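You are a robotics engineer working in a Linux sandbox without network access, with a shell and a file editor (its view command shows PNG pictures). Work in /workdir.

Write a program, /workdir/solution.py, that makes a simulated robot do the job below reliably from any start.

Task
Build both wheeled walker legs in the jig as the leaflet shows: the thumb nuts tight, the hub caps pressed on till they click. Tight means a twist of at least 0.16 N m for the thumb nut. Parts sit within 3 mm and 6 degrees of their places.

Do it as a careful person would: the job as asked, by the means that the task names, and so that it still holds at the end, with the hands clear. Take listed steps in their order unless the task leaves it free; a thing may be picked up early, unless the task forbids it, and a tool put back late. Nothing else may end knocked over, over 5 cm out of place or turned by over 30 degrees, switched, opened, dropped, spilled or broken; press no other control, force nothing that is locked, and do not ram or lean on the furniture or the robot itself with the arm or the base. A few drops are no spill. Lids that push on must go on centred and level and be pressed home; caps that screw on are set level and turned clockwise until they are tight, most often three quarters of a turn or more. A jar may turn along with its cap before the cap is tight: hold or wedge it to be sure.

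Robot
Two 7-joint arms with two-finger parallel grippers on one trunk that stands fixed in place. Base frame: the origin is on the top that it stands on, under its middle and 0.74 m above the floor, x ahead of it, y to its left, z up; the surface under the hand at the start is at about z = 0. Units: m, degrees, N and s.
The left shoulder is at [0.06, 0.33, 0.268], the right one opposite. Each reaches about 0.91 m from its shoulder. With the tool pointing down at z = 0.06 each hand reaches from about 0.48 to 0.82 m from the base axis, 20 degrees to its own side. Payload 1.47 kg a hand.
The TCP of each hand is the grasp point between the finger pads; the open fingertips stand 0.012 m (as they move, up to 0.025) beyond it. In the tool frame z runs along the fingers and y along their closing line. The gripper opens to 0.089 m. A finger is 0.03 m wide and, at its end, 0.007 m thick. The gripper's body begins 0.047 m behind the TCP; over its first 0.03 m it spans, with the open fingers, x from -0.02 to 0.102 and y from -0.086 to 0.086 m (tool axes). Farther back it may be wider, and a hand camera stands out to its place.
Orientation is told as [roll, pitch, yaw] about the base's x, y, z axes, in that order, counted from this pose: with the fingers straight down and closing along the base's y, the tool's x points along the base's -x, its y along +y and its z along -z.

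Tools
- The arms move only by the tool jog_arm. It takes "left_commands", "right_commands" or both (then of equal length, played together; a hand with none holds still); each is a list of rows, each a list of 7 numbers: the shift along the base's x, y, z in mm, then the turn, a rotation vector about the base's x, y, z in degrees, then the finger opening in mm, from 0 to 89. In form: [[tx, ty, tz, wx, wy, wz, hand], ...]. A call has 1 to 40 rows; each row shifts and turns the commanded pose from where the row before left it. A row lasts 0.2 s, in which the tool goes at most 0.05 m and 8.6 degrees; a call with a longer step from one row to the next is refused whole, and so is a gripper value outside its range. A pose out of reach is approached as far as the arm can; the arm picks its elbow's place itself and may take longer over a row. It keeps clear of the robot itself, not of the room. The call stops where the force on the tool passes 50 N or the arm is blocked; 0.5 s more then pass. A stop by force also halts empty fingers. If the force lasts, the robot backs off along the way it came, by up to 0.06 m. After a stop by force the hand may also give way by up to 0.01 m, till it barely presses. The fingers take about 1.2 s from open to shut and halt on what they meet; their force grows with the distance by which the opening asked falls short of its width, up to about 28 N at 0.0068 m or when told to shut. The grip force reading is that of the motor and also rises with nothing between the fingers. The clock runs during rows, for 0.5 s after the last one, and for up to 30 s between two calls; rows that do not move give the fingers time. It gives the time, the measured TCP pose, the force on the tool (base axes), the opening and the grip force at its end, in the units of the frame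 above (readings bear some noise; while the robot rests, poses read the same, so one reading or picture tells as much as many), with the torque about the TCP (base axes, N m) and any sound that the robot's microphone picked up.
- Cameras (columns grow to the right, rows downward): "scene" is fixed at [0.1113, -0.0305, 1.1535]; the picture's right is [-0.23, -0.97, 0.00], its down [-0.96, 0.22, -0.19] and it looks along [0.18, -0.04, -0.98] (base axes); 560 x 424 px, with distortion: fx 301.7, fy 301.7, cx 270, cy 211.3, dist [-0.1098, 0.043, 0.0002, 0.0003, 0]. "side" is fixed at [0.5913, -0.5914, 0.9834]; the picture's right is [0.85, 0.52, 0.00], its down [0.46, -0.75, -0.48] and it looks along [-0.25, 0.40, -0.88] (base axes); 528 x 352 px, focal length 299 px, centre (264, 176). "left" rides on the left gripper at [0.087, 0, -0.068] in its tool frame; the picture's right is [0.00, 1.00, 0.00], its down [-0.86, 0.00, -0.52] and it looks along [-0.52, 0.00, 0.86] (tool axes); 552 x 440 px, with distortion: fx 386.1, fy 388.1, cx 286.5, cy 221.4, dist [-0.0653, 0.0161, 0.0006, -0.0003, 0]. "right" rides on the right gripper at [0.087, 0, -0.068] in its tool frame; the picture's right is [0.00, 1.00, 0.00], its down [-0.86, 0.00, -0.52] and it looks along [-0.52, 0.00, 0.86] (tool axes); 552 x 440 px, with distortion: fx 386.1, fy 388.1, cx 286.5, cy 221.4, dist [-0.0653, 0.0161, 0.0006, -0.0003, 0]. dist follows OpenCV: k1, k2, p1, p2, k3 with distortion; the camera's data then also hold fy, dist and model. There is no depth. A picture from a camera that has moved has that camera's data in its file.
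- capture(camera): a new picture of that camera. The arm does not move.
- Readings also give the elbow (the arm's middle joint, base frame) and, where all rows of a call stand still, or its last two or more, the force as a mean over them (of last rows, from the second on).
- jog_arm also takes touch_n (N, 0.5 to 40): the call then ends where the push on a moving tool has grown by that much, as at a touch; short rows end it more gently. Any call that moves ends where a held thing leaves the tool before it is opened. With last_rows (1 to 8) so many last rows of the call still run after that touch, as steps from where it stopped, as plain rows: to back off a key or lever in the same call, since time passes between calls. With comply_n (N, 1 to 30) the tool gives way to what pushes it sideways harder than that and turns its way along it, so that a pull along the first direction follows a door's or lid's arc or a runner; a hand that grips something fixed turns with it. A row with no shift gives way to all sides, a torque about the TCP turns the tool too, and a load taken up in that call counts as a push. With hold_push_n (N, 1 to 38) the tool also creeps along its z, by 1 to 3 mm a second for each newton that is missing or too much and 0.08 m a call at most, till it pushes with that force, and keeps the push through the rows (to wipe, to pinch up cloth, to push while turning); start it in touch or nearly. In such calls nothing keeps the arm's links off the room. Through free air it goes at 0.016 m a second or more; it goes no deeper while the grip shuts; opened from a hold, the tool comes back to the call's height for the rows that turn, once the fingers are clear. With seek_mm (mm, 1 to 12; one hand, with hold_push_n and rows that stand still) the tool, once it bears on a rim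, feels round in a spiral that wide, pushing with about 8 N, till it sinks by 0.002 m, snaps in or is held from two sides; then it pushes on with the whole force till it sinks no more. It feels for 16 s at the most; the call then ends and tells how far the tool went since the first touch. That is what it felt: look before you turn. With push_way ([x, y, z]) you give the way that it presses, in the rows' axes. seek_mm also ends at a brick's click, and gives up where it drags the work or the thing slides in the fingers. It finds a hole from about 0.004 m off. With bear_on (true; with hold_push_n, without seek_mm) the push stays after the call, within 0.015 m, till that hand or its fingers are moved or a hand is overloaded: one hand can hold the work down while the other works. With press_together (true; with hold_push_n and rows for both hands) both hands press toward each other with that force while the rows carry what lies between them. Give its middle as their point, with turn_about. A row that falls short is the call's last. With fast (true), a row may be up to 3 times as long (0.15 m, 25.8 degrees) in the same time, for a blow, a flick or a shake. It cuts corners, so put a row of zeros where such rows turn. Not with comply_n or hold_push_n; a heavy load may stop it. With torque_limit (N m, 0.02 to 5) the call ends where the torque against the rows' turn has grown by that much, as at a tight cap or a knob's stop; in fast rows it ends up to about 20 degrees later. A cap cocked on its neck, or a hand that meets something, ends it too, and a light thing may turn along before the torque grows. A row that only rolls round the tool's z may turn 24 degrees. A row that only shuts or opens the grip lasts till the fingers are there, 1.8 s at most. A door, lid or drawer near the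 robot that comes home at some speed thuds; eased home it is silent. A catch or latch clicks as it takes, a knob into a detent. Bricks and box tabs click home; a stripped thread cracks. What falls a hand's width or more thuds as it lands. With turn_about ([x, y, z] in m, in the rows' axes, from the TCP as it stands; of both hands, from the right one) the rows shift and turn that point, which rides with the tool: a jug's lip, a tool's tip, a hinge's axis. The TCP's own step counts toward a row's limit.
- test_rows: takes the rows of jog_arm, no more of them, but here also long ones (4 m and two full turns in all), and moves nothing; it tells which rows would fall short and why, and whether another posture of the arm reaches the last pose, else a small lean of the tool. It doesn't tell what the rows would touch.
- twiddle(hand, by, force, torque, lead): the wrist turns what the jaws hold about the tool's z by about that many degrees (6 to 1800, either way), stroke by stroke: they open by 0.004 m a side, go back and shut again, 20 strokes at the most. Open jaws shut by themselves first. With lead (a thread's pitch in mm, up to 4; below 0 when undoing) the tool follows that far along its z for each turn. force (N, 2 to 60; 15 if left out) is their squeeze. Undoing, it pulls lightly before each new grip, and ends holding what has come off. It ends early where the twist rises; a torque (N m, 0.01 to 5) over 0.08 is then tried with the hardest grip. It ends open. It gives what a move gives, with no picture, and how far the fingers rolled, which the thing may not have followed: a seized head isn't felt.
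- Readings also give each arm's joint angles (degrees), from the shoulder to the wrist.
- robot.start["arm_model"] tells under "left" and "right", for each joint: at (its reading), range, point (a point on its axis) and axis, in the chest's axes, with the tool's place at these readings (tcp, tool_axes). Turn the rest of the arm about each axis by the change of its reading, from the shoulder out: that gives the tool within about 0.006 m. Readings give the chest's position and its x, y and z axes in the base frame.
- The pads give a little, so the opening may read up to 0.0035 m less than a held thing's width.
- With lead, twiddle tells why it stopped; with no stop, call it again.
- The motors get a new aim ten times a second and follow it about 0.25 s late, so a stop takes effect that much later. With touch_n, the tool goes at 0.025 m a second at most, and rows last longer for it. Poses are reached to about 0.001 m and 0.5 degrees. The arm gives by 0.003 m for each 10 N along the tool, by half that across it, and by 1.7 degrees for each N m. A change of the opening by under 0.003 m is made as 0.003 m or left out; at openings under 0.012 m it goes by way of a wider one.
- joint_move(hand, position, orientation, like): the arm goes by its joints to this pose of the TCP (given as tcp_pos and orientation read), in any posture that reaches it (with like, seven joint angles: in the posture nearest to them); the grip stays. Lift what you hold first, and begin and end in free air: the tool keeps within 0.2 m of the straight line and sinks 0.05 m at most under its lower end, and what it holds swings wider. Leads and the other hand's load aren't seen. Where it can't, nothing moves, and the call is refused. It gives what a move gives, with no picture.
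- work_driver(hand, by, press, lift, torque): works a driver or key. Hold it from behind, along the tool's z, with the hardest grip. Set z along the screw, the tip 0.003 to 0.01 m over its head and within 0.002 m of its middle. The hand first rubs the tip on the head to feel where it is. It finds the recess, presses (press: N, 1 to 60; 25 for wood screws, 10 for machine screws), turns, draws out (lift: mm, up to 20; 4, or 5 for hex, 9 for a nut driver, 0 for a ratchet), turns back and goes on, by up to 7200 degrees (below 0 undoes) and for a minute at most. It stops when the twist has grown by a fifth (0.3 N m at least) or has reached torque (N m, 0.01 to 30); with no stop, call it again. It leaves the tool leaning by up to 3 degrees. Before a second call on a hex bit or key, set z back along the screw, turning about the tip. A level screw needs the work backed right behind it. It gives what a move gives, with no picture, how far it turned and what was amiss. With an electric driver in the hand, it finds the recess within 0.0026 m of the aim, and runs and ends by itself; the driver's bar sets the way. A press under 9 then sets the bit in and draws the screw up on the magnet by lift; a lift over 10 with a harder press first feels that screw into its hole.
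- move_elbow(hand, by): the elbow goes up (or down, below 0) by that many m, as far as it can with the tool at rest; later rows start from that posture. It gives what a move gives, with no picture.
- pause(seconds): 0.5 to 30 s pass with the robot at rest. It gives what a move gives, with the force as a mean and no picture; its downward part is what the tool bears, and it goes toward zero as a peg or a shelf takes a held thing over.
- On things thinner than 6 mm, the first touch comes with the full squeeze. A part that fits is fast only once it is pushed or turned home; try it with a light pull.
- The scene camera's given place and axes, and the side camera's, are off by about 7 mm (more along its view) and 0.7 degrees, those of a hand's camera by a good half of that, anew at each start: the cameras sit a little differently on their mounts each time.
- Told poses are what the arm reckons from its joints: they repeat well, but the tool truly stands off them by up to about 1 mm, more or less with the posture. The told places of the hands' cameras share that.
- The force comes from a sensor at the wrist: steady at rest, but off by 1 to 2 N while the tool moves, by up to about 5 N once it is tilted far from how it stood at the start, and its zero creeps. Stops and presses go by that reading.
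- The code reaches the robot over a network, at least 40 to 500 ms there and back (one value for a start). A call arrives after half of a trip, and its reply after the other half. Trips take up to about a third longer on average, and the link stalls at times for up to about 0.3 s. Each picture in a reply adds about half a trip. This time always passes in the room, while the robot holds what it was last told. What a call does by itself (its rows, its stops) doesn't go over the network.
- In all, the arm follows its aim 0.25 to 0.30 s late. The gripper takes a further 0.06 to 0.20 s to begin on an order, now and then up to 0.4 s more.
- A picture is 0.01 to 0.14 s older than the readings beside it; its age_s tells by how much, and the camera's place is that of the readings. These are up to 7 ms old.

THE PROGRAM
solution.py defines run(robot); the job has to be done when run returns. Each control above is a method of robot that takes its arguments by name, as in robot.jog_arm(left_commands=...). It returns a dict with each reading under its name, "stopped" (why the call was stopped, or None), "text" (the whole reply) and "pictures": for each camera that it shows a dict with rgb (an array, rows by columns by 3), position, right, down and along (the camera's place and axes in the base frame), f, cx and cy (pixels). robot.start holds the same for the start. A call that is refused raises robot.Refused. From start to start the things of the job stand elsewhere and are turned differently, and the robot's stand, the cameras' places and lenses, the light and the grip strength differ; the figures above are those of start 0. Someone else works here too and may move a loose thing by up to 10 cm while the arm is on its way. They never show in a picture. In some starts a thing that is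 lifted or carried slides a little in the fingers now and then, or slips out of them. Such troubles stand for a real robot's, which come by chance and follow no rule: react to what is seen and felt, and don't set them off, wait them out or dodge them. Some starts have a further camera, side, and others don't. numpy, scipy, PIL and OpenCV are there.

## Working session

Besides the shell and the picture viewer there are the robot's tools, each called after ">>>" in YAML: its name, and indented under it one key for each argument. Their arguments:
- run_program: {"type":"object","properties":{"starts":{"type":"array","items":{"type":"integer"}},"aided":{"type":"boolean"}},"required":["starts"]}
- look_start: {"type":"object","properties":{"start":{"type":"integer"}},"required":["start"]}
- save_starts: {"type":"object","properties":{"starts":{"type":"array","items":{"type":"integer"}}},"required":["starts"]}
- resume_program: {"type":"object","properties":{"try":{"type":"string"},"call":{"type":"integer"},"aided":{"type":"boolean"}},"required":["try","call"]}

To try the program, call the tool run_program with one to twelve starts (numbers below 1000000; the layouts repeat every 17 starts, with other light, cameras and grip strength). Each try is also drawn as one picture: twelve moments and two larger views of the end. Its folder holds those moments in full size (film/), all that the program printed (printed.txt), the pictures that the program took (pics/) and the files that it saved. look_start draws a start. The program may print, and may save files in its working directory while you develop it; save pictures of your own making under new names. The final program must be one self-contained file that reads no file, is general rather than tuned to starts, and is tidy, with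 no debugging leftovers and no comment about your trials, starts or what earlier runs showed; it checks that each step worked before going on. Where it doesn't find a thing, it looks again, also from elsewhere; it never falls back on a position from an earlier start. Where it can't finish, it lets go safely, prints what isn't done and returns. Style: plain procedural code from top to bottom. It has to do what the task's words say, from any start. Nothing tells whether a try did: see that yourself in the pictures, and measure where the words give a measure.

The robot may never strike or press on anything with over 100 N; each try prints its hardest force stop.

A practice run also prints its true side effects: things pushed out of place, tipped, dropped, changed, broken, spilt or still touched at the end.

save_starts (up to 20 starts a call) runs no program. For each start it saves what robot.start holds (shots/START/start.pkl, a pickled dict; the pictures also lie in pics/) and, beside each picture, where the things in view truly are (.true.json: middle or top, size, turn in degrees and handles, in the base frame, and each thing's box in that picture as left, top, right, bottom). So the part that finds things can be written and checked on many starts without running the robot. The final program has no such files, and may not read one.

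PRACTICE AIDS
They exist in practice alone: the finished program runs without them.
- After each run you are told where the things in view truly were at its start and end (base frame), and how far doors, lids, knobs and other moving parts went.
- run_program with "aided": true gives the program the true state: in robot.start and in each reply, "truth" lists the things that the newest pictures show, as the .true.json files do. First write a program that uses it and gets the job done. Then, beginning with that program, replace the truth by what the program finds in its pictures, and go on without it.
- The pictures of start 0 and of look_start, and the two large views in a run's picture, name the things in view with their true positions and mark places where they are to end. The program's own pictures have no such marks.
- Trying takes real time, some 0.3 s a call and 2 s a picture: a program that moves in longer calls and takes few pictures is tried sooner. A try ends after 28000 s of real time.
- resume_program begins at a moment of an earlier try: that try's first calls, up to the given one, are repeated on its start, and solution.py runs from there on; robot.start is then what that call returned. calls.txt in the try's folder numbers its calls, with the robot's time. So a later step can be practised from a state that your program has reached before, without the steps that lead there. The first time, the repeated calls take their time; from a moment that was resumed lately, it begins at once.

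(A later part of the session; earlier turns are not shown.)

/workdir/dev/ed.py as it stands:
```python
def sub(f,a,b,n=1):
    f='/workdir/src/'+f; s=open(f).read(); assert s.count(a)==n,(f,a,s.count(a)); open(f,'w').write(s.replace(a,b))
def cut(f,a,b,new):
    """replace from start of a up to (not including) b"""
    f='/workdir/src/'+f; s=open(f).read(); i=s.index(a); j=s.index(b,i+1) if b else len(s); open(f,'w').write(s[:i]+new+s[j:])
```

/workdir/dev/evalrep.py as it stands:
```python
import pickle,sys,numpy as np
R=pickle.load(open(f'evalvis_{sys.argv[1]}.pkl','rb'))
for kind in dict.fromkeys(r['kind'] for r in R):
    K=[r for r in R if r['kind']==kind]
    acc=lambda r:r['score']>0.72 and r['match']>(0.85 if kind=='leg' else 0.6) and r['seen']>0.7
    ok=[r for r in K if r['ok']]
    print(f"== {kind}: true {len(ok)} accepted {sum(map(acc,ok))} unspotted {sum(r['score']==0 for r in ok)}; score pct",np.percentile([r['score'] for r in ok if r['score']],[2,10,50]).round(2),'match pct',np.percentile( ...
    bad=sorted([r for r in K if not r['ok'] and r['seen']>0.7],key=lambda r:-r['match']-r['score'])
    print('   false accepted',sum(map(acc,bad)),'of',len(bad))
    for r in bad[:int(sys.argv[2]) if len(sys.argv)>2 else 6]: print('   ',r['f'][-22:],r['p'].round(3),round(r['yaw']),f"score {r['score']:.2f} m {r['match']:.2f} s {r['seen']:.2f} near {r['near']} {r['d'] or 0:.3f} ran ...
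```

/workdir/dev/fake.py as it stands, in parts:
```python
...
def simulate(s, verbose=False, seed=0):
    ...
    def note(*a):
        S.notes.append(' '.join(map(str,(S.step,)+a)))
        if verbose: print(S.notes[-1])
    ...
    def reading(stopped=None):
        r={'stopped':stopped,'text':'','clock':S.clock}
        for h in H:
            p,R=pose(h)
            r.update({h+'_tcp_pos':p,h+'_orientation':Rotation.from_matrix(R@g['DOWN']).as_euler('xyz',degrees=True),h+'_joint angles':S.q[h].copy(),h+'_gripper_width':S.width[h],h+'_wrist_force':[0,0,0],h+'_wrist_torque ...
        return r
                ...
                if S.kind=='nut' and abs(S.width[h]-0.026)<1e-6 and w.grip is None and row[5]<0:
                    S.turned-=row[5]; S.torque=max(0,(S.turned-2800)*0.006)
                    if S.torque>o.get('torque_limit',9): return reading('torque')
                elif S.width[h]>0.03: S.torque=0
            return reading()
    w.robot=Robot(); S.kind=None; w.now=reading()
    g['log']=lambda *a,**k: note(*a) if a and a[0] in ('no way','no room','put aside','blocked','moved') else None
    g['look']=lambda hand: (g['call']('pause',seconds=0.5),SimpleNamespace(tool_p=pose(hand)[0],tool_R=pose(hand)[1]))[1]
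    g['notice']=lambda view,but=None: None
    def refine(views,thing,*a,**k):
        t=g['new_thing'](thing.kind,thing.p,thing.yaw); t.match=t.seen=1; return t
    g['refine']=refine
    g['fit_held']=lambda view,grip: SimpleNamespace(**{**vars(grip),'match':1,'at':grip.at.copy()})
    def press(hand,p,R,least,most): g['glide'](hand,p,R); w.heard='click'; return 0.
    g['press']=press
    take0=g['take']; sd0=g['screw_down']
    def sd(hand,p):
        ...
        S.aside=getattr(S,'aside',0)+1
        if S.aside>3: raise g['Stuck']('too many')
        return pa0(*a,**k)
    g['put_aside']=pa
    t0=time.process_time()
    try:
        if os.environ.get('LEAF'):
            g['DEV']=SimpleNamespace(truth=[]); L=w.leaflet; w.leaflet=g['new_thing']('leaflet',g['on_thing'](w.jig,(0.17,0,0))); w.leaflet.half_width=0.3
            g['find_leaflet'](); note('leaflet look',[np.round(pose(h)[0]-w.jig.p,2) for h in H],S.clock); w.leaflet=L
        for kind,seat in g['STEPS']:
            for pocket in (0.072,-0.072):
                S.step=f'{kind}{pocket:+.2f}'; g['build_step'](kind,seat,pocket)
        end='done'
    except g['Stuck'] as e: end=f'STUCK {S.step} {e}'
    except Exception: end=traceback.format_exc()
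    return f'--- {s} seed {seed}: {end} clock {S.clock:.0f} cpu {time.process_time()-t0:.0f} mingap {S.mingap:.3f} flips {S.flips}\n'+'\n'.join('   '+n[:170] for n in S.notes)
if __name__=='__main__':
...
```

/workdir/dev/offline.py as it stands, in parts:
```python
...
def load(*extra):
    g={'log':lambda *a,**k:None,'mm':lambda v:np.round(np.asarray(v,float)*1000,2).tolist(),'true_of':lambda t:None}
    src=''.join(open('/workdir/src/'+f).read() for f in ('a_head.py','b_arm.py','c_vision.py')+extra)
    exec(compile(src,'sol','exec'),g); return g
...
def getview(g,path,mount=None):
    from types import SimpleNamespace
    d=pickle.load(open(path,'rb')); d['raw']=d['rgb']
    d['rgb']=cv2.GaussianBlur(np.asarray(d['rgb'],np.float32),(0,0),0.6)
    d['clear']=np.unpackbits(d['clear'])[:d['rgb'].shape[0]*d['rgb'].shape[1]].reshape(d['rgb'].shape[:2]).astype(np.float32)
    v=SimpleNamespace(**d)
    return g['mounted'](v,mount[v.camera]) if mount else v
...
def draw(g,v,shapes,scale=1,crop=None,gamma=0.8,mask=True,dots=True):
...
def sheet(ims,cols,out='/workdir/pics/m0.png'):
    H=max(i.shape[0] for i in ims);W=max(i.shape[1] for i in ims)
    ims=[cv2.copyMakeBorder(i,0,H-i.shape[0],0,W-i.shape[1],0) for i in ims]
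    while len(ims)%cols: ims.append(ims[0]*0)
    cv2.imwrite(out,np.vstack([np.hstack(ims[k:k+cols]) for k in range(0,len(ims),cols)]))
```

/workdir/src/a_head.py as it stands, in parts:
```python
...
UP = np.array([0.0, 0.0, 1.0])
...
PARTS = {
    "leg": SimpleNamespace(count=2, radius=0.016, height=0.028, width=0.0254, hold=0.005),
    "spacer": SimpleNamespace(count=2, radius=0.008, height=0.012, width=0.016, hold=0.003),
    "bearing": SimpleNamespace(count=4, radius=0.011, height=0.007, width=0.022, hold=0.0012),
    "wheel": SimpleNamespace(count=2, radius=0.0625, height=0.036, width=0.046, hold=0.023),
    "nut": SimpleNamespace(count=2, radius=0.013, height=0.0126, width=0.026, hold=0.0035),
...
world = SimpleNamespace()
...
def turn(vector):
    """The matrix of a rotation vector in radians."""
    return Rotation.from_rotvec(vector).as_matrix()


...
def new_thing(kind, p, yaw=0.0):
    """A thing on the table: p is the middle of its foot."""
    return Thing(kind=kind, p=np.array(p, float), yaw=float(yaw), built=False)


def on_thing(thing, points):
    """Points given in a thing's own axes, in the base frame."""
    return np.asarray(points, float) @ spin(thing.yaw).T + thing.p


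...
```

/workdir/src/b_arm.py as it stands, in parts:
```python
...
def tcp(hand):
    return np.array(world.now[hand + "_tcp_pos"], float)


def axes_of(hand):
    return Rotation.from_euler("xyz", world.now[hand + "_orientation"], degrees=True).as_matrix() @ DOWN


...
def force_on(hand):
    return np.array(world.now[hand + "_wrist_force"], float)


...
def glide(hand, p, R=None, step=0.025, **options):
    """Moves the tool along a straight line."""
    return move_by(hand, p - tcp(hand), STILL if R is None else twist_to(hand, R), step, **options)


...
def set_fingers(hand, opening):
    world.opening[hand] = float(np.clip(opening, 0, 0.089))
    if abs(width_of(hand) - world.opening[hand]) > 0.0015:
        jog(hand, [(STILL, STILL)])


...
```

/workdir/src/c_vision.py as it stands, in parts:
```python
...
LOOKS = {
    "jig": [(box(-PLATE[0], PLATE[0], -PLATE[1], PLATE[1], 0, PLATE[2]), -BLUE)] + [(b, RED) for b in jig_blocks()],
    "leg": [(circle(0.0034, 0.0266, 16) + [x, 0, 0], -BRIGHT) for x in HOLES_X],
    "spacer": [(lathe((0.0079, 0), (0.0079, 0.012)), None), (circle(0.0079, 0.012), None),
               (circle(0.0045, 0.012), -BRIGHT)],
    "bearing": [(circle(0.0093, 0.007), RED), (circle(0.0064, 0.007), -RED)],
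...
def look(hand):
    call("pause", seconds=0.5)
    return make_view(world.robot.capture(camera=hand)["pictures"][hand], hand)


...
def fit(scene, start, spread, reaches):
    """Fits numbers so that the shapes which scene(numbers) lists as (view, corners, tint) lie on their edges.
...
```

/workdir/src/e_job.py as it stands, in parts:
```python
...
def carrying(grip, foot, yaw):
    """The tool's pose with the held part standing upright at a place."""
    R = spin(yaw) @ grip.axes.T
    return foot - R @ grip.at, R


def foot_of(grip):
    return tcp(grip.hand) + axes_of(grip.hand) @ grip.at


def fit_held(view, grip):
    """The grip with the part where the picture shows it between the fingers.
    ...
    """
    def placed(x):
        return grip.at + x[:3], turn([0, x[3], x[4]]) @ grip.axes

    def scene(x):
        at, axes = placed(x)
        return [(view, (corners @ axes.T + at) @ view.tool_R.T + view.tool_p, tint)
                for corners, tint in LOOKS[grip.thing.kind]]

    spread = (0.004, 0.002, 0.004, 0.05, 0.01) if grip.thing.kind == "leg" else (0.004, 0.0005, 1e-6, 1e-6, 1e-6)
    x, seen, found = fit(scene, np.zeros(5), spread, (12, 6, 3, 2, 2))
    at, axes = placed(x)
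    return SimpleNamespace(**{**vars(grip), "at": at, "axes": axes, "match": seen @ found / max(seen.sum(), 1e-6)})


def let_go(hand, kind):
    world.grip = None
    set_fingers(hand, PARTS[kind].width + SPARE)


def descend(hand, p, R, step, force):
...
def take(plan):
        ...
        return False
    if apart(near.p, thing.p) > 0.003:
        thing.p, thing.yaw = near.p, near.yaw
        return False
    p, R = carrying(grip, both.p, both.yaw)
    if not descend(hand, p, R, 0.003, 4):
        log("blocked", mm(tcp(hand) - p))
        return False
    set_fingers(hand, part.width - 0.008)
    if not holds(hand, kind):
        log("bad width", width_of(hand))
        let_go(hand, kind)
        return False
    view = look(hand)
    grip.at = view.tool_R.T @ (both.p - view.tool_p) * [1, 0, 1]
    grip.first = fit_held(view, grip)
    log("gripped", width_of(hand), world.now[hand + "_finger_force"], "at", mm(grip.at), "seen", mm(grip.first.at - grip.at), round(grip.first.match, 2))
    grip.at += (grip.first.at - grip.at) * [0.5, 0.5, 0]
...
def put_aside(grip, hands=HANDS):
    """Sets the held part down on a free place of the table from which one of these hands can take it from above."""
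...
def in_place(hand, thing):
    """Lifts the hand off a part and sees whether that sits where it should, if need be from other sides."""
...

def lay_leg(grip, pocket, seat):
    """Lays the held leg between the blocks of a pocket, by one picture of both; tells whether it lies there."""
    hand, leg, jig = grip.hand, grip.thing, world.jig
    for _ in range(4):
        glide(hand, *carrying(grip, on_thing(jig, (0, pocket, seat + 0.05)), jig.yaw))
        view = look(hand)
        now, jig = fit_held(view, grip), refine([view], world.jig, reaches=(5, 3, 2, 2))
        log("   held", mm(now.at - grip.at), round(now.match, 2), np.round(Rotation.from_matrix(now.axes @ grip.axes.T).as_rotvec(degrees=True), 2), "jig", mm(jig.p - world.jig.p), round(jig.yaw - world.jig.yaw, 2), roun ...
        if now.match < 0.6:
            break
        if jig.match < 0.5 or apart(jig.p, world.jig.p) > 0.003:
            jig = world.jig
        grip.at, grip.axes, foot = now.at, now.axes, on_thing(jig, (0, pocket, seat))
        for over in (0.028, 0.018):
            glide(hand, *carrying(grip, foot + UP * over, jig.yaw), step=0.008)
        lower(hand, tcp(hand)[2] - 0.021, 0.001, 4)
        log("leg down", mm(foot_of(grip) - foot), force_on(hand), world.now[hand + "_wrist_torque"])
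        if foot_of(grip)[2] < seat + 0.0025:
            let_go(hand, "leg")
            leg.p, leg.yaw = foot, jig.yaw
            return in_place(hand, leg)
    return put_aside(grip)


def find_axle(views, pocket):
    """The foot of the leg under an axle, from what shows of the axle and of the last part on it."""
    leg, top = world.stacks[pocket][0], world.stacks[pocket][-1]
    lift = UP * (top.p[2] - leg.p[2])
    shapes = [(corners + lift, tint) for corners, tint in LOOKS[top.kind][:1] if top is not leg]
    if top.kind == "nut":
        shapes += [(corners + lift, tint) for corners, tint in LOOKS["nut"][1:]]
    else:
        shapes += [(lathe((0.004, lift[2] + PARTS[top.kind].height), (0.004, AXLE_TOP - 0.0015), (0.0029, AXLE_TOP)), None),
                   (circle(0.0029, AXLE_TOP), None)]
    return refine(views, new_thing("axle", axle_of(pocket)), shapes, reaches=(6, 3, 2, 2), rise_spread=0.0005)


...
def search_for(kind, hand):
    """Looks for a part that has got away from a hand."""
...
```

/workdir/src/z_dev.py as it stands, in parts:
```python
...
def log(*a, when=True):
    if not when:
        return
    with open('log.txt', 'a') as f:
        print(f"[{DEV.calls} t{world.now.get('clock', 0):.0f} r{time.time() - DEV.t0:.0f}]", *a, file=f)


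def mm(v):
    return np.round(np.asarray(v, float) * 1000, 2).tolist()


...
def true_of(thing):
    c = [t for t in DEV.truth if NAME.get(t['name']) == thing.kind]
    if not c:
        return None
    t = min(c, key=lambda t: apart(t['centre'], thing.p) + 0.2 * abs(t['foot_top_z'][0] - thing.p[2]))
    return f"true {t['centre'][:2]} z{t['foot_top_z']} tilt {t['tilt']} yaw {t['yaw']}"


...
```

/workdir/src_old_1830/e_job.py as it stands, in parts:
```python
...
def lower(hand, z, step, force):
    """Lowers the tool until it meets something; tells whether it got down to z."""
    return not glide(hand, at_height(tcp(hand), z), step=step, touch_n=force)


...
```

```bash
cd /workdir; awk -F'[][ ]' '$2>=185 && $2<=232' runs/013_start109/printed.txt | cut -c1-200; echo; awk -F'[][ ]' '$2>=608 && $2<=640' runs/013_start104/printed.txt | cut -c1-200; echo;  awk -F'[][ ]' '$2>=280 && $2<=300' runs/013_start112/printed.txt | cut -c1-200; cd dev; python3 - <<'EOF'
from offline import *
g=load('d_find.py','e_job.py')
ims=[]
for r,ns in (('109',(193,198,207)),('104',(614,619,83)),('112',(286,295,101))):
    import glob
    for n in ns:
        fs=sorted(glob.glob(f'/workdir/runs/013_start{r}/view_*.pkl'),key=lambda f:abs(int(f[-8:-4])-n)); v=getview(g,fs[0])
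        ims.append(draw(g,v,[],1.5,((286,200),150),mask=False))
sheet(ims,3)
EOF
```

```text
[187 t314 r702] spacer in place? [-0.73, -0.18, 0.0] -0.0 m0.67 s1.00 true [0.275, 0.012] z[0.04, 0.052] tilt 0 yaw -180.0
[187 t314 r702] CHECKPOINT 3
[187 t314 r702] ===== 3 ('spacer', 0.04, -0.072)
[193 t325 r725] spacer right high [559.73, -305.36, 20.0] 0.0 low [0.4, 0.09, 0.0] m0.73 s1.00 both [0.13, 0.03, 1.41] m0.73 true [0.56, -0.305] z[0.02, 0.032] tilt 0 yaw -111.0
[198 t331 r739] gripped 0.0156 20.3 at [-14.39, -0.0, 30.7] seen [0.18, 0.2, 0.0] 0.69
[205 t352 r798] put aside spacer [449.73, -270.24, 0.0] foot [449.92, -270.22, 1.43]
[214 t366 r828] spacer right high [449.48, -270.31, 0.0] 80.0 low [-0.18, 0.59, 0.0] m0.74 s1.00 both [-0.12, 0.54, 0.38] m0.79 true [0.45, -0.27] z[0.0, 0.012] tilt 0 yaw -31.0
[219 t373 r843] gripped 0.0156 20.8 at [0.12, -0.0, 27.32] seen [-0.29, 0.26, -0.0] 0.55
[228 t386 r880]    held [0.11, -0.17, -0.0] 0.61
[228 t386 r880] axle [-0.05, 0.52, 0.35] m0.84 s1.00 [274.96, -131.74, 11.65]
[231 t389 r888]    approach [0.66, 0.43, -0.22] [0.27 0.43 0.3 ]
[232 t391 r892] entered [0.47, 0.61, 101.38] [-0.8 -0.9 -0.4]

[609 t1001 r2934] cap right high [198.67, 99.97, -0.0] 0.0 low [-0.02, -0.15, -0.0] m0.83 s1.00 both [0.44, -0.11, -0.84] m0.92 true [0.198, 0.099] z[0.0, 0.026] tilt 0 yaw -81.0
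[614 t1008 r2947] gripped 0.0449 21.9 at [-0.7, -0.0, 32.23] seen [-0.07, 0.07, -0.0] 0.67
[619 t1015 r2968]    held [-1.38, -0.02, 0.0] 0.52
[626 t1035 r3010] put aside cap [360.37, 100.58, 0.0] foot [360.48, 101.01, -2.63]
[635 t1045 r3031] cap right high [360.1, 100.83, -0.0] 0.0 low [-0.14, -0.1, -0.0] m0.84 s1.00 both [0.29, -0.09, -0.67] m0.93 true [0.36, 0.1] z[0.0, 0.026] tilt 0 yaw -80.0
[640 t1052 r3043] gripped 0.0449 24.7 at [0.06, 0.0, 32.07] seen [-0.4, 0.06, -0.0] 0.7

[280 t470 r1107] REFUSED left [ 89. -44. -32. 153.  96. -27. -55.]
[281 t470 r1108] REFUSED left [ 89. -44. -32. 153.  96. -27. -55.]
[282 t470 r1109] REFUSED left [ 89. -44. -32. 153.  96. -27. -55.]
[283 t470 r1111] REFUSED left [ 73. -35. -24. 151. 105. -22.  15.]
[284 t470 r1112] REFUSED left [ 73. -35. -24. 151. 105. -22.  15.]
[285 t470 r1112] REFUSED left [ 73. -35. -24. 151. 105. -22.  15.]
[287 t474 r1121] REFUSED left [ 24. -34.  16. 151. -92. -35.  14.]
[295 t485 r1155]    held [2.07, 0.03, 0.0] 0.87
[298 t490 r1173] REFUSED left [ 28. -11.  30. 131. -83.  -1.  52.]
[299 t490 r1174] REFUSED left [ 28. -11.  30. 131. -83.  -1.  52.]
[300 t490 r1174] REFUSED left [ 28. -11.  30. 131. -83.  -1.  52.]
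```

View /workdir/pics/m0.png

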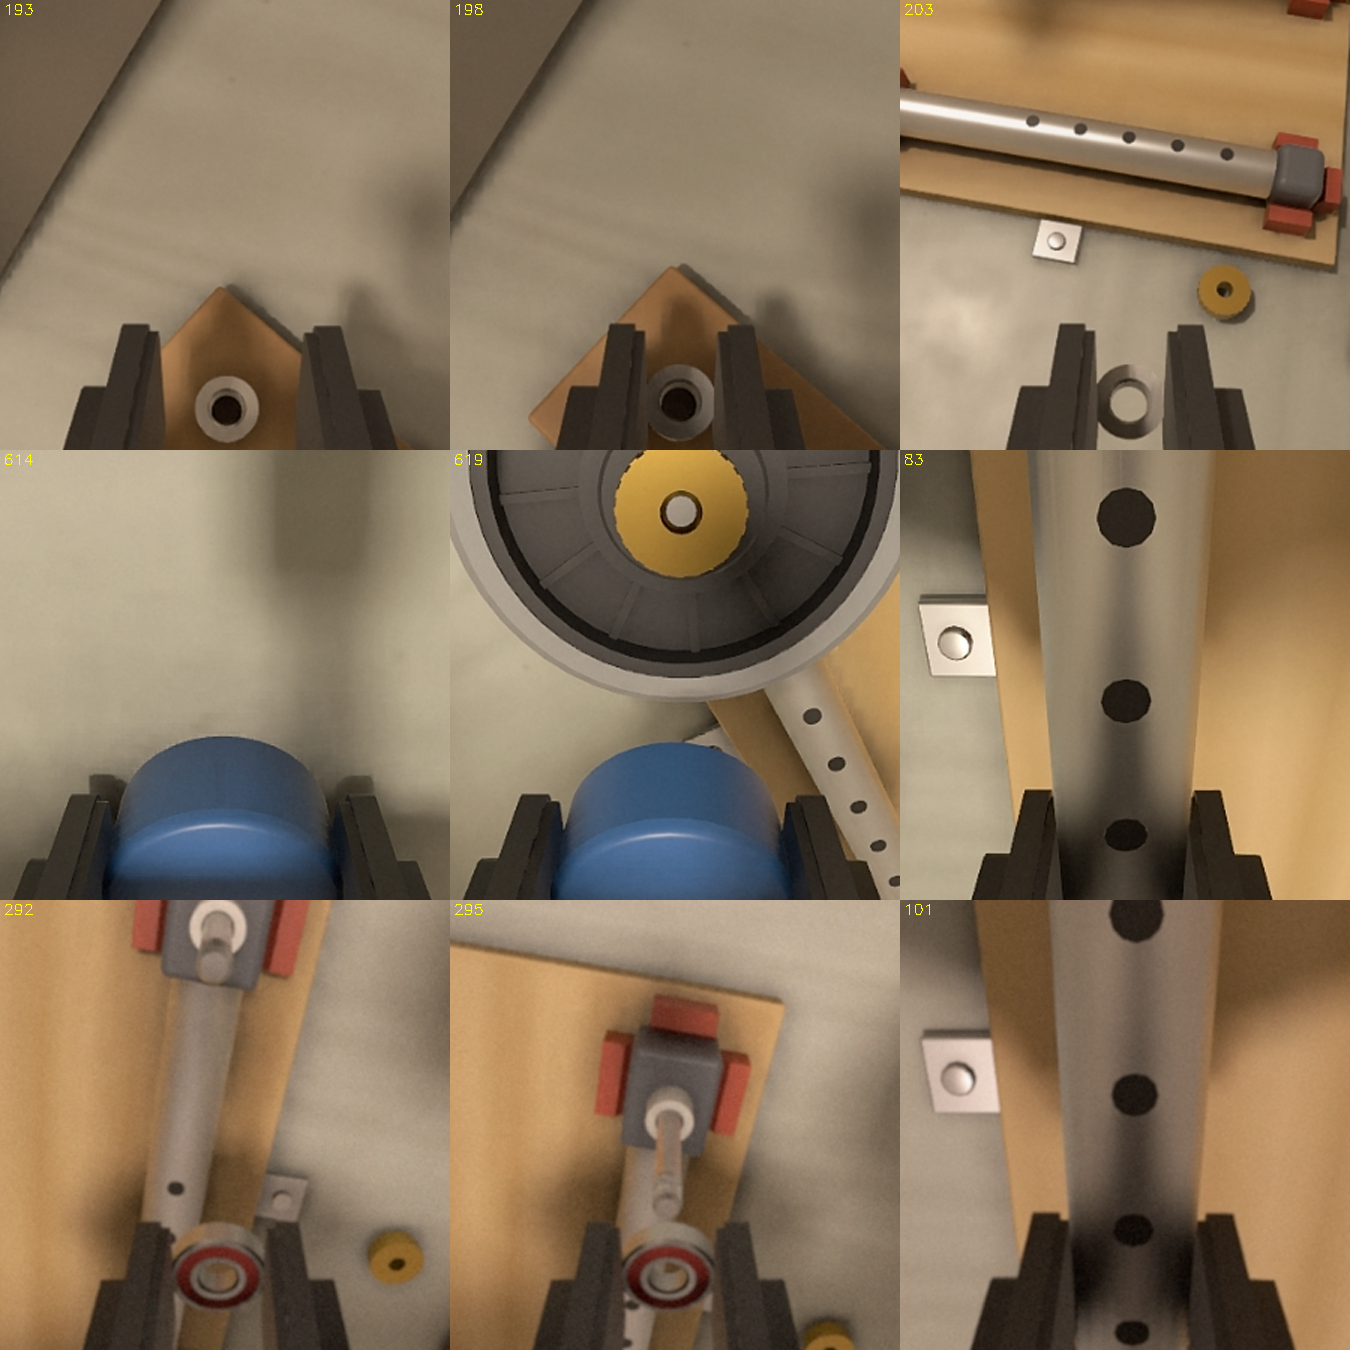

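```bash
cd /workdir/dev; cat > e3.py <<'EOF'
from ed import *
cut('e_job.py','''    def placed(x):
        return grip.at + x[:3], turn([0, x[3], x[4]])''','def let_go(','''    def scene(x):
        at, axes = grip.at + x[:3], turn([0, x[3], x[4]]) @ grip.axes
        return [(view, (corners @ axes.T + at) @ view.tool_R.T + view.tool_p, tint)
                for corners, tint in LOOKS[grip.thing.kind]]

    spread = (0.004, 0.002, 0.004, 0.05, 0.01) if grip.thing.kind == "leg" else (0.004, 0.0005, 1e-6, 1e-6, 1e-6)
    x, seen, found = fit(scene, np.zeros(5), spread, (16, 10, 6, 3, 2, 2))
    return SimpleNamespace(**{**vars(grip), "at": grip.at + x[:3], "axes": turn([0, x[3], 0]) @ grip.axes,
                              "match": seen @ found / max(seen.sum(), 1e-6)})


def squeeze(hand, kind):
    set_fingers(hand, PARTS[kind].width - 0.008)


''')
sub('e_job.py','''    set_fingers(hand, part.width - 0.008)
    if not holds''','''    squeeze(hand, kind)
    if not holds''')
cut('e_job.py','def lay_leg(','def find_axle(','''def lay_leg(grip, pocket, seat):
    """Lays the held leg between the blocks of a pocket, whose lead-ins centre it; tells whether it lies there."""
    hand, leg, yaw = grip.hand, grip.thing, world.jig.yaw
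    foot = on_thing(world.jig, (0, pocket, seat))
    for _ in range(4):
        glide(hand, *carrying(grip, foot + UP * 0.05, yaw))
        now = fit_held(look(hand), grip)
        log("   held", mm(now.at - grip.at), round(now.match, 2), np.round(Rotation.from_matrix(now.axes @ grip.axes.T).as_rotvec(degrees=True), 2))
        if now.match < 0.6:
            break
        grip.at, grip.axes = now.at * [1, 0, 1], now.axes
        for over in (0.028, 0.018):
            glide(hand, *carrying(grip, foot + UP * over, yaw), step=0.008)
        lower(hand, tcp(hand)[2] - 0.021, 0.001, 4)
        log("leg down", mm(foot_of(grip) - foot), force_on(hand), world.now[hand + "_wrist_torque"], world.now[hand + "_orientation"])
        if foot_of(grip)[2] < seat + 0.0125:
            let_go(hand, "leg")
            now = fit_held(look(hand), grip)
            higher_end = foot_of(now)[2] + 0.135 * abs(axes_of(hand)[2] @ now.axes[:, 0])
            log("   released", mm(foot_of(now) - foot), mm(higher_end - seat), round(now.match, 2), true_of(new_thing("leg", foot)))
            if now.match > 0.6 and higher_end < seat + 0.005:
                leg.p, leg.yaw = foot, yaw
                return in_place(hand, leg)
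            squeeze(hand, "leg")
            world.grip = grip
    return put_aside(grip)


''')
EOF
python3 e3.py; cd ..
cd dev; sed -i "s/def press(hand,p,R,least,most): g\['glide'\](hand,p,R); w.heard='click'/def press(hand,p,R,least,most): g['glide'](hand,p,R); w.heard='snap'/" fake.py; python3 t36.py | sed 's/np.float64//g' | tail -6 | cut -c1-420; (time python3 evalvis.py 013 leg,spacer,bearing c) 2>&1 | tail -3; python3 evalrep.py c 5
```

```text
leg 125 [((0.55), (7.83), '115', '161'), ((0.74), (0.0), '113', '336'), ((0.75), (0.0), '113', '133'), ((0.75), (0.0), '113', '456'), ((0.76), (0.0), '113', '296'), ((0.77), (0.0), '104', '102')] shift [((1.0), (9.23), '112', '101'), ((0.55), (7.83), '115', '161'), ((0.81), (1.93), '104', '83'), ((0.85), (1.9), '113', '353')]
spacer 34 [((0.27), (0.0), '109', '198'), ((0.55), (0.02), '104', '166'), ((0.56), (0.06), '102', '217'), ((0.57), (0.05), '111', '289'), ((0.58), (0.02), '104', '135'), ((0.59), (0.04), '111', '260')] shift [((0.89), (0.24), '116', '138'), ((0.77), (0.19), '103', '210'), ((0.79), (0.15), '112', '255'), ((0.63), (0.09), '111', '226')]
bearing 34 [((0.69), (0.02), '111', '319'), ((0.74), (0.02), '104', '350'), ((0.75), (0.16), '104', '393'), ((0.77), (0.17), '116', '242'), ((0.82), (0.08), '116', '340'), ((0.84), (0.03), '109', '413')] shift [((0.87), (2.05), '112', '295'), ((0.77), (0.17), '116', '242'), ((0.75), (0.16), '104', '393'), ((1.0), (0.09), '111', '566')]
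wheel 17 [((0.48), (0.0), '109', '376'), ((0.58), (0.0), '111', '486'), ((0.59), (0.0), '104', '275'), ((0.6), (0.05), '104', '281'), ((0.61), (0.0), '111', '425'), ((0.62), (0.04), '109', '352')] shift [((0.64), (0.1), '104', '310'), ((0.71), (0.07), '116', '310'), ((0.66), (0.06), '111', '493'), ((0.6), (0.05), '104', '281')]
nut 16 [((0.95), (0.0), '109', '551'), ((0.98), (0.04), '116', '491'), ((0.99), (0.0), '116', '482'), ((1.0), (0.0), '104', '426'), ((1.0), (0.0), '104', '493'), ((1.0), (0.0), '109', '485')] shift [((1.0), (0.13), '116', '422'), ((1.0), (0.12), '111', '681'), ((1.0), (0.11), '109', '494'), ((1.0), (0.06), '104', '435')]
cap 18 [((0.52), (1.38), '104', '619'), ((0.56), (0.02), '104', '645'), ((0.62), (0.1), '116', '551'), ((0.67), (0.0), '104', '614'), ((0.67), (0.07), '116', '591'), ((0.7), (0.0), '104', '640')] shift [((0.52), (1.38), '104', '619'), ((0.91), (0.13), '104', '577'), ((0.62), (0.1), '116', '551'), ((0.88), (0.09), '111', '743')]
real	1m51.048s
user	3m21.536s
sys	0m6.385s
== leg: true 115 accepted 79 unspotted 4; score pct [0.59 0.63 0.81] match pct [0.83 0.96 1.  ]
   false accepted 5 of 364
    start107/view_0083.pkl [ 0.235 -0.183 -0.   ] 328 score 0.90 m 1.00 s 1.00 near leg 0.007 range 0.54
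    start115/view_0067.pkl [ 0.411 -0.246 -0.   ] 174 score 0.82 m 1.00 s 1.00 near leg 0.070 range 0.40
    start111/view_0004.pkl [ 0.377 -0.174 -0.   ] 175 score 0.77 m 1.00 s 1.00 near leg 0.072 range 0.33
    start111/view_0032.pkl [ 0.374 -0.174 -0.   ] 174 score 0.75 m 1.00 s 1.00 near leg 0.069 range 0.33
    start115/view_0079.pkl [ 0.41  -0.246 -0.   ] 174 score 0.82 m 0.90 s 1.00 near leg 0.069 range 0.38
== spacer: true 108 accepted 97 unspotted 0; score pct [0.58 0.79 0.93] match pct [0.65 0.75 0.94]
   false accepted 1 of 61
    start107/view_0058.pkl [0.548 0.348 0.02 ] 0 score 0.91 m 0.77 s 0.96 near spacer 0.008 range 0.66
    start112/view_0077.pkl [ 0.233 -0.326  0.02 ] 0 score 0.97 m 0.55 s 1.00 near bearing 0.004 range 0.38
    start112/view_0077.pkl [ 0.212 -0.372  0.02 ] 0 score 0.96 m 0.52 s 1.00 near bearing 0.007 range 0.39
    start109/view_0096.pkl [0.45  0.333 0.02 ] 0 score 0.89 m 0.58 s 1.00 near board 0.007 range 0.38
    start102/view_0097.pkl [0.459 0.292 0.02 ] 0 score 0.90 m 0.56 s 1.00 near bearing 0.009 range 0.42
== bearing: true 157 accepted 136 unspotted 0; score pct [0.63 0.81 0.95] match pct [0.56 0.63 0.85]
   false accepted 0 of 0
```

```bash
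cd /workdir/dev; python3 - <<'EOF'
s=open('fake.py').read()
s=s.replace("""            g['find_leaflet'](); note(""","""            for h in H:
                V=g['tour'](h); note('tour',h,len(V),[np.round((v.tool_p-w.jig.p)*100).astype(int).tolist() for v in V],round(S.clock))
            g['find_leaflet'](); note(""")
s=s.replace("for n in S.notes)","for n in S.notes if not(' screw ' in n and 'twist 0.2' in n))")
open('fake.py','w').write(s)
EOF
(time LEAF=1 python3 fake.py) 2>&1 | cut -c1-175 | grep -v "leaflet look"
```

```text
--- 0 seed 0: Traceback (most recent call last):
  File "/workdir/dev/fake.py", line 96, in simulate
    S.step=f'{kind}{pocket:+.2f}'; g['build_step'](kind,seat,pocket)
                                   ~~~~~~~~~~~~~~~^^^^^^^^^^^^^^^^^^
  File "sol", line 1636, in build_step
  File "/workdir/dev/fake.py", line 71, in take
    return take0(plan)
  File "sol", line 1229, in take
  File "sol", line 917, in still_there
  File "sol", line 910, in leg_agrees
AttributeError: 'types.SimpleNamespace' object has no attribute 'rgb'
 clock 101 cpu 7 mingap 0.065 flips 0
    tour left 7 [[-4, 13, 18], [7, 2, 18], [-4, -9, 19], [-15, 5, 18], [-4, 2, 9], [-4, -2, 9], [-4, -2, 9]] 38
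    tour right 7 [[-4, 9, 19], [7, -2, 18], [-4, -9, 19], [-15, 2, 19], [-4, 2, 9], [-4, 2, 9], [-4, -2, 9]] 81
--- 1 seed 0: Traceback (most recent call last):
  File "/workdir/dev/fake.py", line 96, in simulate
    S.step=f'{kind}{pocket:+.2f}'; g['build_step'](kind,seat,pocket)
                                   ~~~~~~~~~~~~~~~^^^^^^^^^^^^^^^^^^
  File "sol", line 1636, in build_step
  File "/workdir/dev/fake.py", line 71, in take
    return take0(plan)
  File "sol", line 1229, in take
  File "sol", line 917, in still_there
  File "sol", line 910, in leg_agrees
AttributeError: 'types.SimpleNamespace' object has no attribute 'rgb'
 clock 97 cpu 7 mingap 0.065 flips 0
    tour left 7 [[-4, 9, 19], [7, 2, 18], [-4, -9, 18], [-15, 1, 19], [-4, 2, 9], [-4, 2, 9], [-4, 2, 9]] 35
    tour right 7 [[-4, 9, 19], [7, -2, 18], [-4, -9, 18], [-15, 2, 18], [-4, -2, 9], [-4, -2, 9], [-4, -2, 9]] 80
--- 2 seed 0: Traceback (most recent call last):
  File "/workdir/dev/fake.py", line 96, in simulate
    S.step=f'{kind}{pocket:+.2f}'; g['build_step'](kind,seat,pocket)
                                   ~~~~~~~~~~~~~~~^^^^^^^^^^^^^^^^^^
  File "sol", line 1636, in build_step
  File "/workdir/dev/fake.py", line 71, in take
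    return take0(plan)
  File "sol", line 1229, in take
  File "sol", line 917, in still_there
  File "sol", line 910, in leg_agrees
AttributeError: 'types.SimpleNamespace' object has no attribute 'rgb'
 clock 96 cpu 7 mingap 0.065 flips 0
    tour left 7 [[-4, 9, 18], [7, 2, 18], [-4, -9, 18], [-15, 5, 19], [-4, 2, 9], [-4, 2, 9], [-4, 2, 9]] 35
    tour right 7 [[-4, 9, 19], [7, -2, 18], [-4, -9, 18], [-15, 2, 18], [-4, -2, 9], [-4, -2, 9], [-4, -2, 9]] 80
--- 3 seed 0: Traceback (most recent call last):
  File "/workdir/dev/fake.py", line 96, in simulate
    S.step=f'{kind}{pocket:+.2f}'; g['build_step'](kind,seat,pocket)
                                   ~~~~~~~~~~~~~~~^^^^^^^^^^^^^^^^^^
  File "sol", line 1636, in build_step
  File "/workdir/dev/fake.py", line 71, in take
    return take0(plan)
  File "sol", line 1229, in take
  File "sol", line 917, in still_there
  File "sol", line 910, in leg_agrees
AttributeError: 'types.SimpleNamespace' object has no attribute 'rgb'
 clock 93 cpu 7 mingap 0.065 flips 0
    tour left 7 [[-4, 9, 19], [7, 2, 18], [-4, -9, 18], [-15, 2, 19], [-4, 2, 9], [-4, 2, 9], [-4, 2, 9]] 37
    tour right 7 [[-4, 9, 18], [7, 2, 18], [-4, -9, 18], [-15, -2, 19], [-4, -2, 9], [-4, -2, 9], [-4, -2, 9]] 77
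--- 4 seed 0: Traceback (most recent call last):
  File "/workdir/dev/fake.py", line 96, in simulate
    S.step=f'{kind}{pocket:+.2f}'; g['build_step'](kind,seat,pocket)
                                   ~~~~~~~~~~~~~~~^^^^^^^^^^^^^^^^^^
  File "sol", line 1636, in build_step
  File "/workdir/dev/fake.py", line 71, in take
    return take0(plan)
  File "sol", line 1229, in take
  File "sol", line 917, in still_there
  File "sol", line 910, in leg_agrees
AttributeError: 'types.SimpleNamespace' object has no attribute 'rgb'
 clock 99 cpu 8 mingap 0.065 flips 0
    tour left 7 [[-4, 9, 19], [7, 2, 18], [-4, -9, 18], [-15, 5, 19], [-4, 2, 9], [-4, -2, 9], [-4, -2, 9]] 40
    tour right 7 [[-4, 13, 18], [7, 2, 18], [-4, -9, 18], [-15, 2, 18], [-4, -2, 9], [-4, 2, 9], [-4, -2, 9]] 83
--- 5 seed 0: Traceback (most recent call last):
  File "/workdir/dev/fake.py", line 96, in simulate
    S.step=f'{kind}{pocket:+.2f}'; g['build_step'](kind,seat,pocket)
                                   ~~~~~~~~~~~~~~~^^^^^^^^^^^^^^^^^^
  File "sol", line 1636, in build_step
  File "/workdir/dev/fake.py", line 71, in take
    return take0(plan)
  File "sol", line 1229, in take
  File "sol", line 917, in still_there
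  File "sol", line 910, in leg_agrees
AttributeError: 'types.SimpleNamespace' object has no attribute 'rgb'
 clock 101 cpu 8 mingap 0.065 flips 0
    tour left 7 [[-4, 9, 19], [7, 2, 18], [-4, -9, 18], [-15, 2, 18], [-4, 2, 9], [-4, 2, 9], [-4, 2, 9]] 37
    tour right 7 [[-4, 13, 19], [7, -2, 19], [-4, -9, 18], [-15, -2, 19], [-4, -2, 9], [-4, -2, 9], [-4, -2, 9]] 82
--- 6 seed 0: Traceback (most recent call last):
  File "/workdir/dev/fake.py", line 96, in simulate
    S.step=f'{kind}{pocket:+.2f}'; g['build_step'](kind,seat,pocket)
                                   ~~~~~~~~~~~~~~~^^^^^^^^^^^^^^^^^^
  File "sol", line 1636, in build_step
  File "/workdir/dev/fake.py", line 71, in take
    return take0(plan)
  File "sol", line 1229, in take
  File "sol", line 917, in still_there
  File "sol", line 910, in leg_agrees
AttributeError: 'types.SimpleNamespace' object has no attribute 'rgb'
 clock 105 cpu 9 mingap 0.057 flips 0
    tour left 7 [[-4, 9, 18], [7, 2, 18], [-4, -9, 18], [-15, 5, 19], [-4, 2, 9], [-4, -2, 9], [-4, -2, 9]] 38
    tour right 7 [[-4, 9, 18], [7, -2, 18], [-4, -9, 18], [-15, 2, 18], [-4, -2, 9], [-4, 2, 9], [-4, -2, 9]] 83
--- 7 seed 0: Traceback (most recent call last):
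  File "/workdir/dev/fake.py", line 96, in simulate
    S.step=f'{kind}{pocket:+.2f}'; g['build_step'](kind,seat,pocket)
                                   ~~~~~~~~~~~~~~~^^^^^^^^^^^^^^^^^^
  File "sol", line 1636, in build_step
  File "/workdir/dev/fake.py", line 71, in take
    return take0(plan)
  File "sol", line 1229, in take
  File "sol", line 917, in still_there
  File "sol", line 910, in leg_agrees
AttributeError: 'types.SimpleNamespace' object has no attribute 'rgb'
 clock 96 cpu 8 mingap 0.064 flips 0
    tour left 7 [[-4, 9, 18], [7, 2, 18], [-4, -9, 18], [-15, 2, 19], [-4, 2, 9], [-4, 2, 9], [-4, 2, 9]] 36
    tour right 7 [[-4, 9, 18], [7, -2, 18], [-4, -9, 19], [-15, 2, 18], [-4, -2, 9], [-4, -2, 9], [-4, -2, 9]] 81
--- 8 seed 0: Traceback (most recent call last):
  File "/workdir/dev/fake.py", line 96, in simulate
    S.step=f'{kind}{pocket:+.2f}'; g['build_step'](kind,seat,pocket)
                                   ~~~~~~~~~~~~~~~^^^^^^^^^^^^^^^^^^
  File "sol", line 1636, in build_step
  File "/workdir/dev/fake.py", line 71, in take
    return take0(plan)
  File "sol", line 1229, in take
  File "sol", line 917, in still_there
  File "sol", line 910, in leg_agrees
AttributeError: 'types.SimpleNamespace' object has no attribute 'rgb'
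 clock 100 cpu 7 mingap 0.065 flips 0
    tour left 7 [[-4, 9, 19], [7, 2, 18], [-4, -9, 18], [-15, 1, 18], [-4, 2, 9], [-4, 2, 9], [-4, -2, 9]] 35
    tour right 7 [[-4, 9, 19], [7, -2, 18], [-4, -9, 18], [-15, 2, 19], [-4, -2, 9], [-4, -2, 9], [-4, -2, 9]] 79
--- 9 seed 0: Traceback (most recent call last):
  File "/workdir/dev/fake.py", line 96, in simulate
    S.step=f'{kind}{pocket:+.2f}'; g['build_step'](kind,seat,pocket)
                                   ~~~~~~~~~~~~~~~^^^^^^^^^^^^^^^^^^
  File "sol", line 1636, in build_step
  File "/workdir/dev/fake.py", line 71, in take
    return take0(plan)
  File "sol", line 1229, in take
  File "sol", line 917, in still_there
  File "sol", line 910, in leg_agrees
AttributeError: 'types.SimpleNamespace' object has no attribute 'rgb'
 clock 97 cpu 8 mingap 0.065 flips 0
    tour left 7 [[-4, 9, 19], [7, 2, 18], [-4, -9, 18], [-15, 2, 19], [-4, 2, 9], [-4, 2, 9], [-4, 2, 9]] 37
    tour right 7 [[-4, 9, 19], [7, -2, 18], [-4, -9, 18], [-15, -2, 19], [-4, -2, 9], [-4, -2, 9], [-4, -2, 9]] 80
--- 10 seed 0: Traceback (most recent call last):
  File "/workdir/dev/fake.py", line 96, in simulate
    S.step=f'{kind}{pocket:+.2f}'; g['build_step'](kind,seat,pocket)
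                                   ~~~~~~~~~~~~~~~^^^^^^^^^^^^^^^^^^
  File "sol", line 1636, in build_step
  File "/workdir/dev/fake.py", line 71, in take
    return take0(plan)
  File "sol", line 1229, in take
  File "sol", line 917, in still_there
  File "sol", line 910, in leg_agrees
AttributeError: 'types.SimpleNamespace' object has no attribute 'rgb'
 clock 94 cpu 7 mingap 0.041 flips 0
    tour left 7 [[-4, 9, 18], [7, 2, 19], [-4, -9, 19], [-15, 2, 18], [-4, 2, 9], [-4, -2, 9], [-4, -2, 9]] 36
    tour right 7 [[-4, 9, 18], [7, -2, 18], [-4, -9, 18], [-15, 2, 18], [-4, 2, 9], [-4, -2, 9], [-4, 2, 9]] 82
--- 11 seed 0: Traceback (most recent call last):
  File "/workdir/dev/fake.py", line 96, in simulate
    S.step=f'{kind}{pocket:+.2f}'; g['build_step'](kind,seat,pocket)
                                   ~~~~~~~~~~~~~~~^^^^^^^^^^^^^^^^^^
  File "sol", line 1636, in build_step
  File "/workdir/dev/fake.py", line 71, in take
    return take0(plan)
  File "sol", line 1229, in take
  File "sol", line 917, in still_there
  File "sol", line 910, in leg_agrees
AttributeError: 'types.SimpleNamespace' object has no attribute 'rgb'
 clock 108 cpu 8 mingap 0.065 flips 0
    tour left 7 [[-4, 9, 18], [7, 2, 18], [-4, -9, 18], [-15, 2, 19], [-4, 2, 9], [-4, 2, 9], [-4, 2, 9]] 37
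    tour right 7 [[-1, 13, 18], [7, 2, 18], [-4, -9, 18], [-15, -2, 19], [-4, -2, 9], [-4, -2, 9], [-4, -2, 9]] 85
--- 12 seed 0: Traceback (most recent call last):
  File "/workdir/dev/fake.py", line 96, in simulate
    S.step=f'{kind}{pocket:+.2f}'; g['build_step'](kind,seat,pocket)
                                   ~~~~~~~~~~~~~~~^^^^^^^^^^^^^^^^^^
  File "sol", line 1636, in build_step
  File "/workdir/dev/fake.py", line 71, in take
    return take0(plan)
  File "sol", line 1229, in take
  File "sol", line 917, in still_there
  File "sol", line 910, in leg_agrees
AttributeError: 'types.SimpleNamespace' object has no attribute 'rgb'
 clock 107 cpu 7 mingap 0.065 flips 0
    tour left 7 [[-4, 9, 18], [7, 2, 18], [-4, -9, 18], [-15, 5, 18], [-4, 2, 9], [-4, 2, 9], [-4, -2, 9]] 41
    tour right 7 [[-4, 13, 19], [7, -2, 18], [-4, -9, 18], [-15, 2, 18], [-4, 2, 9], [-4, 2, 9], [-4, -2, 9]] 85
--- 13 seed 0: Traceback (most recent call last):
  File "/workdir/dev/fake.py", line 96, in simulate
    S.step=f'{kind}{pocket:+.2f}'; g['build_step'](kind,seat,pocket)
                                   ~~~~~~~~~~~~~~~^^^^^^^^^^^^^^^^^^
  File "sol", line 1636, in build_step
  File "/workdir/dev/fake.py", line 71, in take
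    return take0(plan)
  File "sol", line 1229, in take
  File "sol", line 917, in still_there
  File "sol", line 910, in leg_agrees
AttributeError: 'types.SimpleNamespace' object has no attribute 'rgb'
 clock 103 cpu 8 mingap 0.065 flips 0
    tour left 7 [[-4, 9, 19], [7, 2, 18], [-4, -9, 18], [-15, 5, 18], [-4, 2, 9], [-4, -2, 9], [-4, -2, 9]] 35
    tour right 7 [[-4, 9, 19], [7, -2, 18], [-4, -9, 18], [-15, -2, 19], [-4, -2, 9], [-4, -2, 9], [-4, -2, 9]] 80
--- 14 seed 0: Traceback (most recent call last):
  File "/workdir/dev/fake.py", line 96, in simulate
    S.step=f'{kind}{pocket:+.2f}'; g['build_step'](kind,seat,pocket)
                                   ~~~~~~~~~~~~~~~^^^^^^^^^^^^^^^^^^
  File "sol", line 1636, in build_step
  File "/workdir/dev/fake.py", line 71, in take
    return take0(plan)
  File "sol", line 1229, in take
  File "sol", line 917, in still_there
  File "sol", line 910, in leg_agrees
AttributeError: 'types.SimpleNamespace' object has no attribute 'rgb'
 clock 95 cpu 6 mingap 0.065 flips 0
    tour left 7 [[-4, 9, 19], [7, 2, 18], [-4, -9, 18], [-15, 1, 18], [-4, 2, 9], [-4, 2, 9], [-4, -2, 9]] 35
    tour right 7 [[-4, 13, 19], [7, -2, 19], [-4, -9, 19], [-15, 2, 18], [-4, -2, 9], [-4, -2, 9], [-4, -2, 9]] 79
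--- 15 seed 0: Traceback (most recent call last):
  File "/workdir/dev/fake.py", line 96, in simulate
    S.step=f'{kind}{pocket:+.2f}'; g['build_step'](kind,seat,pocket)
                                   ~~~~~~~~~~~~~~~^^^^^^^^^^^^^^^^^^
  File "sol", line 1636, in build_step
  File "/workdir/dev/fake.py", line 71, in take
    return take0(plan)
  File "sol", line 1229, in take
  File "sol", line 917, in still_there
  File "sol", line 910, in leg_agrees
AttributeError: 'types.SimpleNamespace' object has no attribute 'rgb'
 clock 98 cpu 6 mingap 0.065 flips 0
    tour left 7 [[-4, 9, 18], [7, 2, 18], [-4, -9, 18], [-15, 5, 18], [-4, 2, 9], [-4, -2, 9], [-4, -2, 9]] 38
    tour right 7 [[-4, 9, 18], [7, -2, 19], [-4, -9, 19], [-15, 2, 18], [-4, 2, 9], [-4, 2, 9], [-4, -2, 9]] 82
--- 16 seed 0: Traceback (most recent call last):
  File "/workdir/dev/fake.py", line 96, in simulate
    S.step=f'{kind}{pocket:+.2f}'; g['build_step'](kind,seat,pocket)
                                   ~~~~~~~~~~~~~~~^^^^^^^^^^^^^^^^^^
  File "sol", line 1636, in build_step
  File "/workdir/dev/fake.py", line 71, in take
    return take0(plan)
  File "sol", line 1229, in take
  File "sol", line 917, in still_there
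  File "sol", line 910, in leg_agrees
AttributeError: 'types.SimpleNamespace' object has no attribute 'rgb'
 clock 96 cpu 7 mingap 0.065 flips 0
    tour left 7 [[-4, 9, 18], [7, 2, 19], [-4, -9, 18], [-15, 1, 18], [-4, 2, 9], [-4, 2, 9], [-4, -2, 9]] 35
    tour right 7 [[-4, 9, 18], [7, -2, 18], [-4, -9, 18], [-15, 2, 18], [-4, -2, 9], [-4, -2, 9], [-4, -2, 9]] 80

real	1m7.888s
user	2m4.973s
sys	0m2.618s
```

```bash
cd /workdir/dev; sed -i "s/    g\['notice'\]=lambda view,but=None: None/    g['notice']=lambda view,but=None: None; g['leg_agrees']=lambda *a: True/" fake.py; sed -i "s/except Exception: end=traceback.format_exc()/except Exception: end=traceback.format_exc()[-300:]/" fake.py; python3 fake.py 1 | cut -c1-170 | head -8 && (time SEED=1 python3 fake.py) > /tmp/fake.txt 2>&1; cut -c1-140 /tmp/fake.txt | head -90
```

```text
--- 1 seed 0: done clock 789 cpu 39 mingap 0.031 flips 0

--- 0 seed 1: done clock 805 cpu 36 mingap 0.031 flips 0

--- 1 seed 1: done clock 790 cpu 35 mingap 0.031 flips 0

--- 2 seed 1: done clock 795 cpu 39 mingap 0.021 flips 0

--- 3 seed 1: done clock 799 cpu 39 mingap 0.026 flips 1

--- 4 seed 1: STUCK nut-0.07 a nut does not get tight clock 743 cpu 34 mingap 0.025 flips 0
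   nut-0.07 screw right room 220 time 116 twist 0.0
--- 5 seed 1: done clock 840 cpu 38 mingap 0.023 flips 1
   wheel+0.07 put aside nut [369.0, -220.0, 0.0] foot [369.0, -220.0, -12.0]
--- 6 seed 1: done clock 845 cpu 38 mingap 0.009 flips 1
   wheel+0.07 put aside nut [249.0, 100.0, 0.0] foot [249.0, 100.0, -12.0]
--- 7 seed 1: done clock 795 cpu 38 mingap 0.021 flips 0
   leg-0.07 take right leg [ 0.217 -0.04   0.   ] tilt 0 cost 13.4 opening 0.0299
--- 8 seed 1: done clock 785 cpu 35 mingap 0.031 flips 0

--- 9 seed 1: done clock 845 cpu 38 mingap 0.031 flips 1
   wheel+0.07 put aside nut [279.0, 200.0, 0.0] foot [279.0, 200.0, -12.0]
--- 10 seed 1: done clock 911 cpu 57 mingap 0.008 flips 2
   bearing-0.07 take left bearing [0.315 0.471 0.02 ] tilt 0 cost 20.0 opening 0.034999999999999996
   wheel+0.07 take left cap [-0.002  0.232  0.   ] tilt 40 cost 6.9 opening 0.059
   wheel+0.07 put aside cap [269.0, -120.0, 0.0] foot [269.0, -120.0, -12.0]
--- 11 seed 1: done clock 801 cpu 41 mingap 0.031 flips 1

--- 12 seed 1: done clock 793 cpu 36 mingap 0.030 flips 0

--- 13 seed 1: done clock 833 cpu 43 mingap 0.028 flips 1
   nut-0.07 take right nut [0.087 0.221 0.   ] tilt 50 cost 11.7 opening 0.039
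   nut-0.07 put aside nut [189.0, 180.0, 0.0] foot [189.0, 180.0, -12.0]
--- 14 seed 1: done clock 793 cpu 39 mingap 0.022 flips 0

--- 15 seed 1: done clock 805 cpu 41 mingap 0.026 flips 0

--- 16 seed 1: done clock 796 cpu 40 mingap 0.031 flips 1


real	5m49.440s
user	11m4.964s
sys	0m3.161s
```

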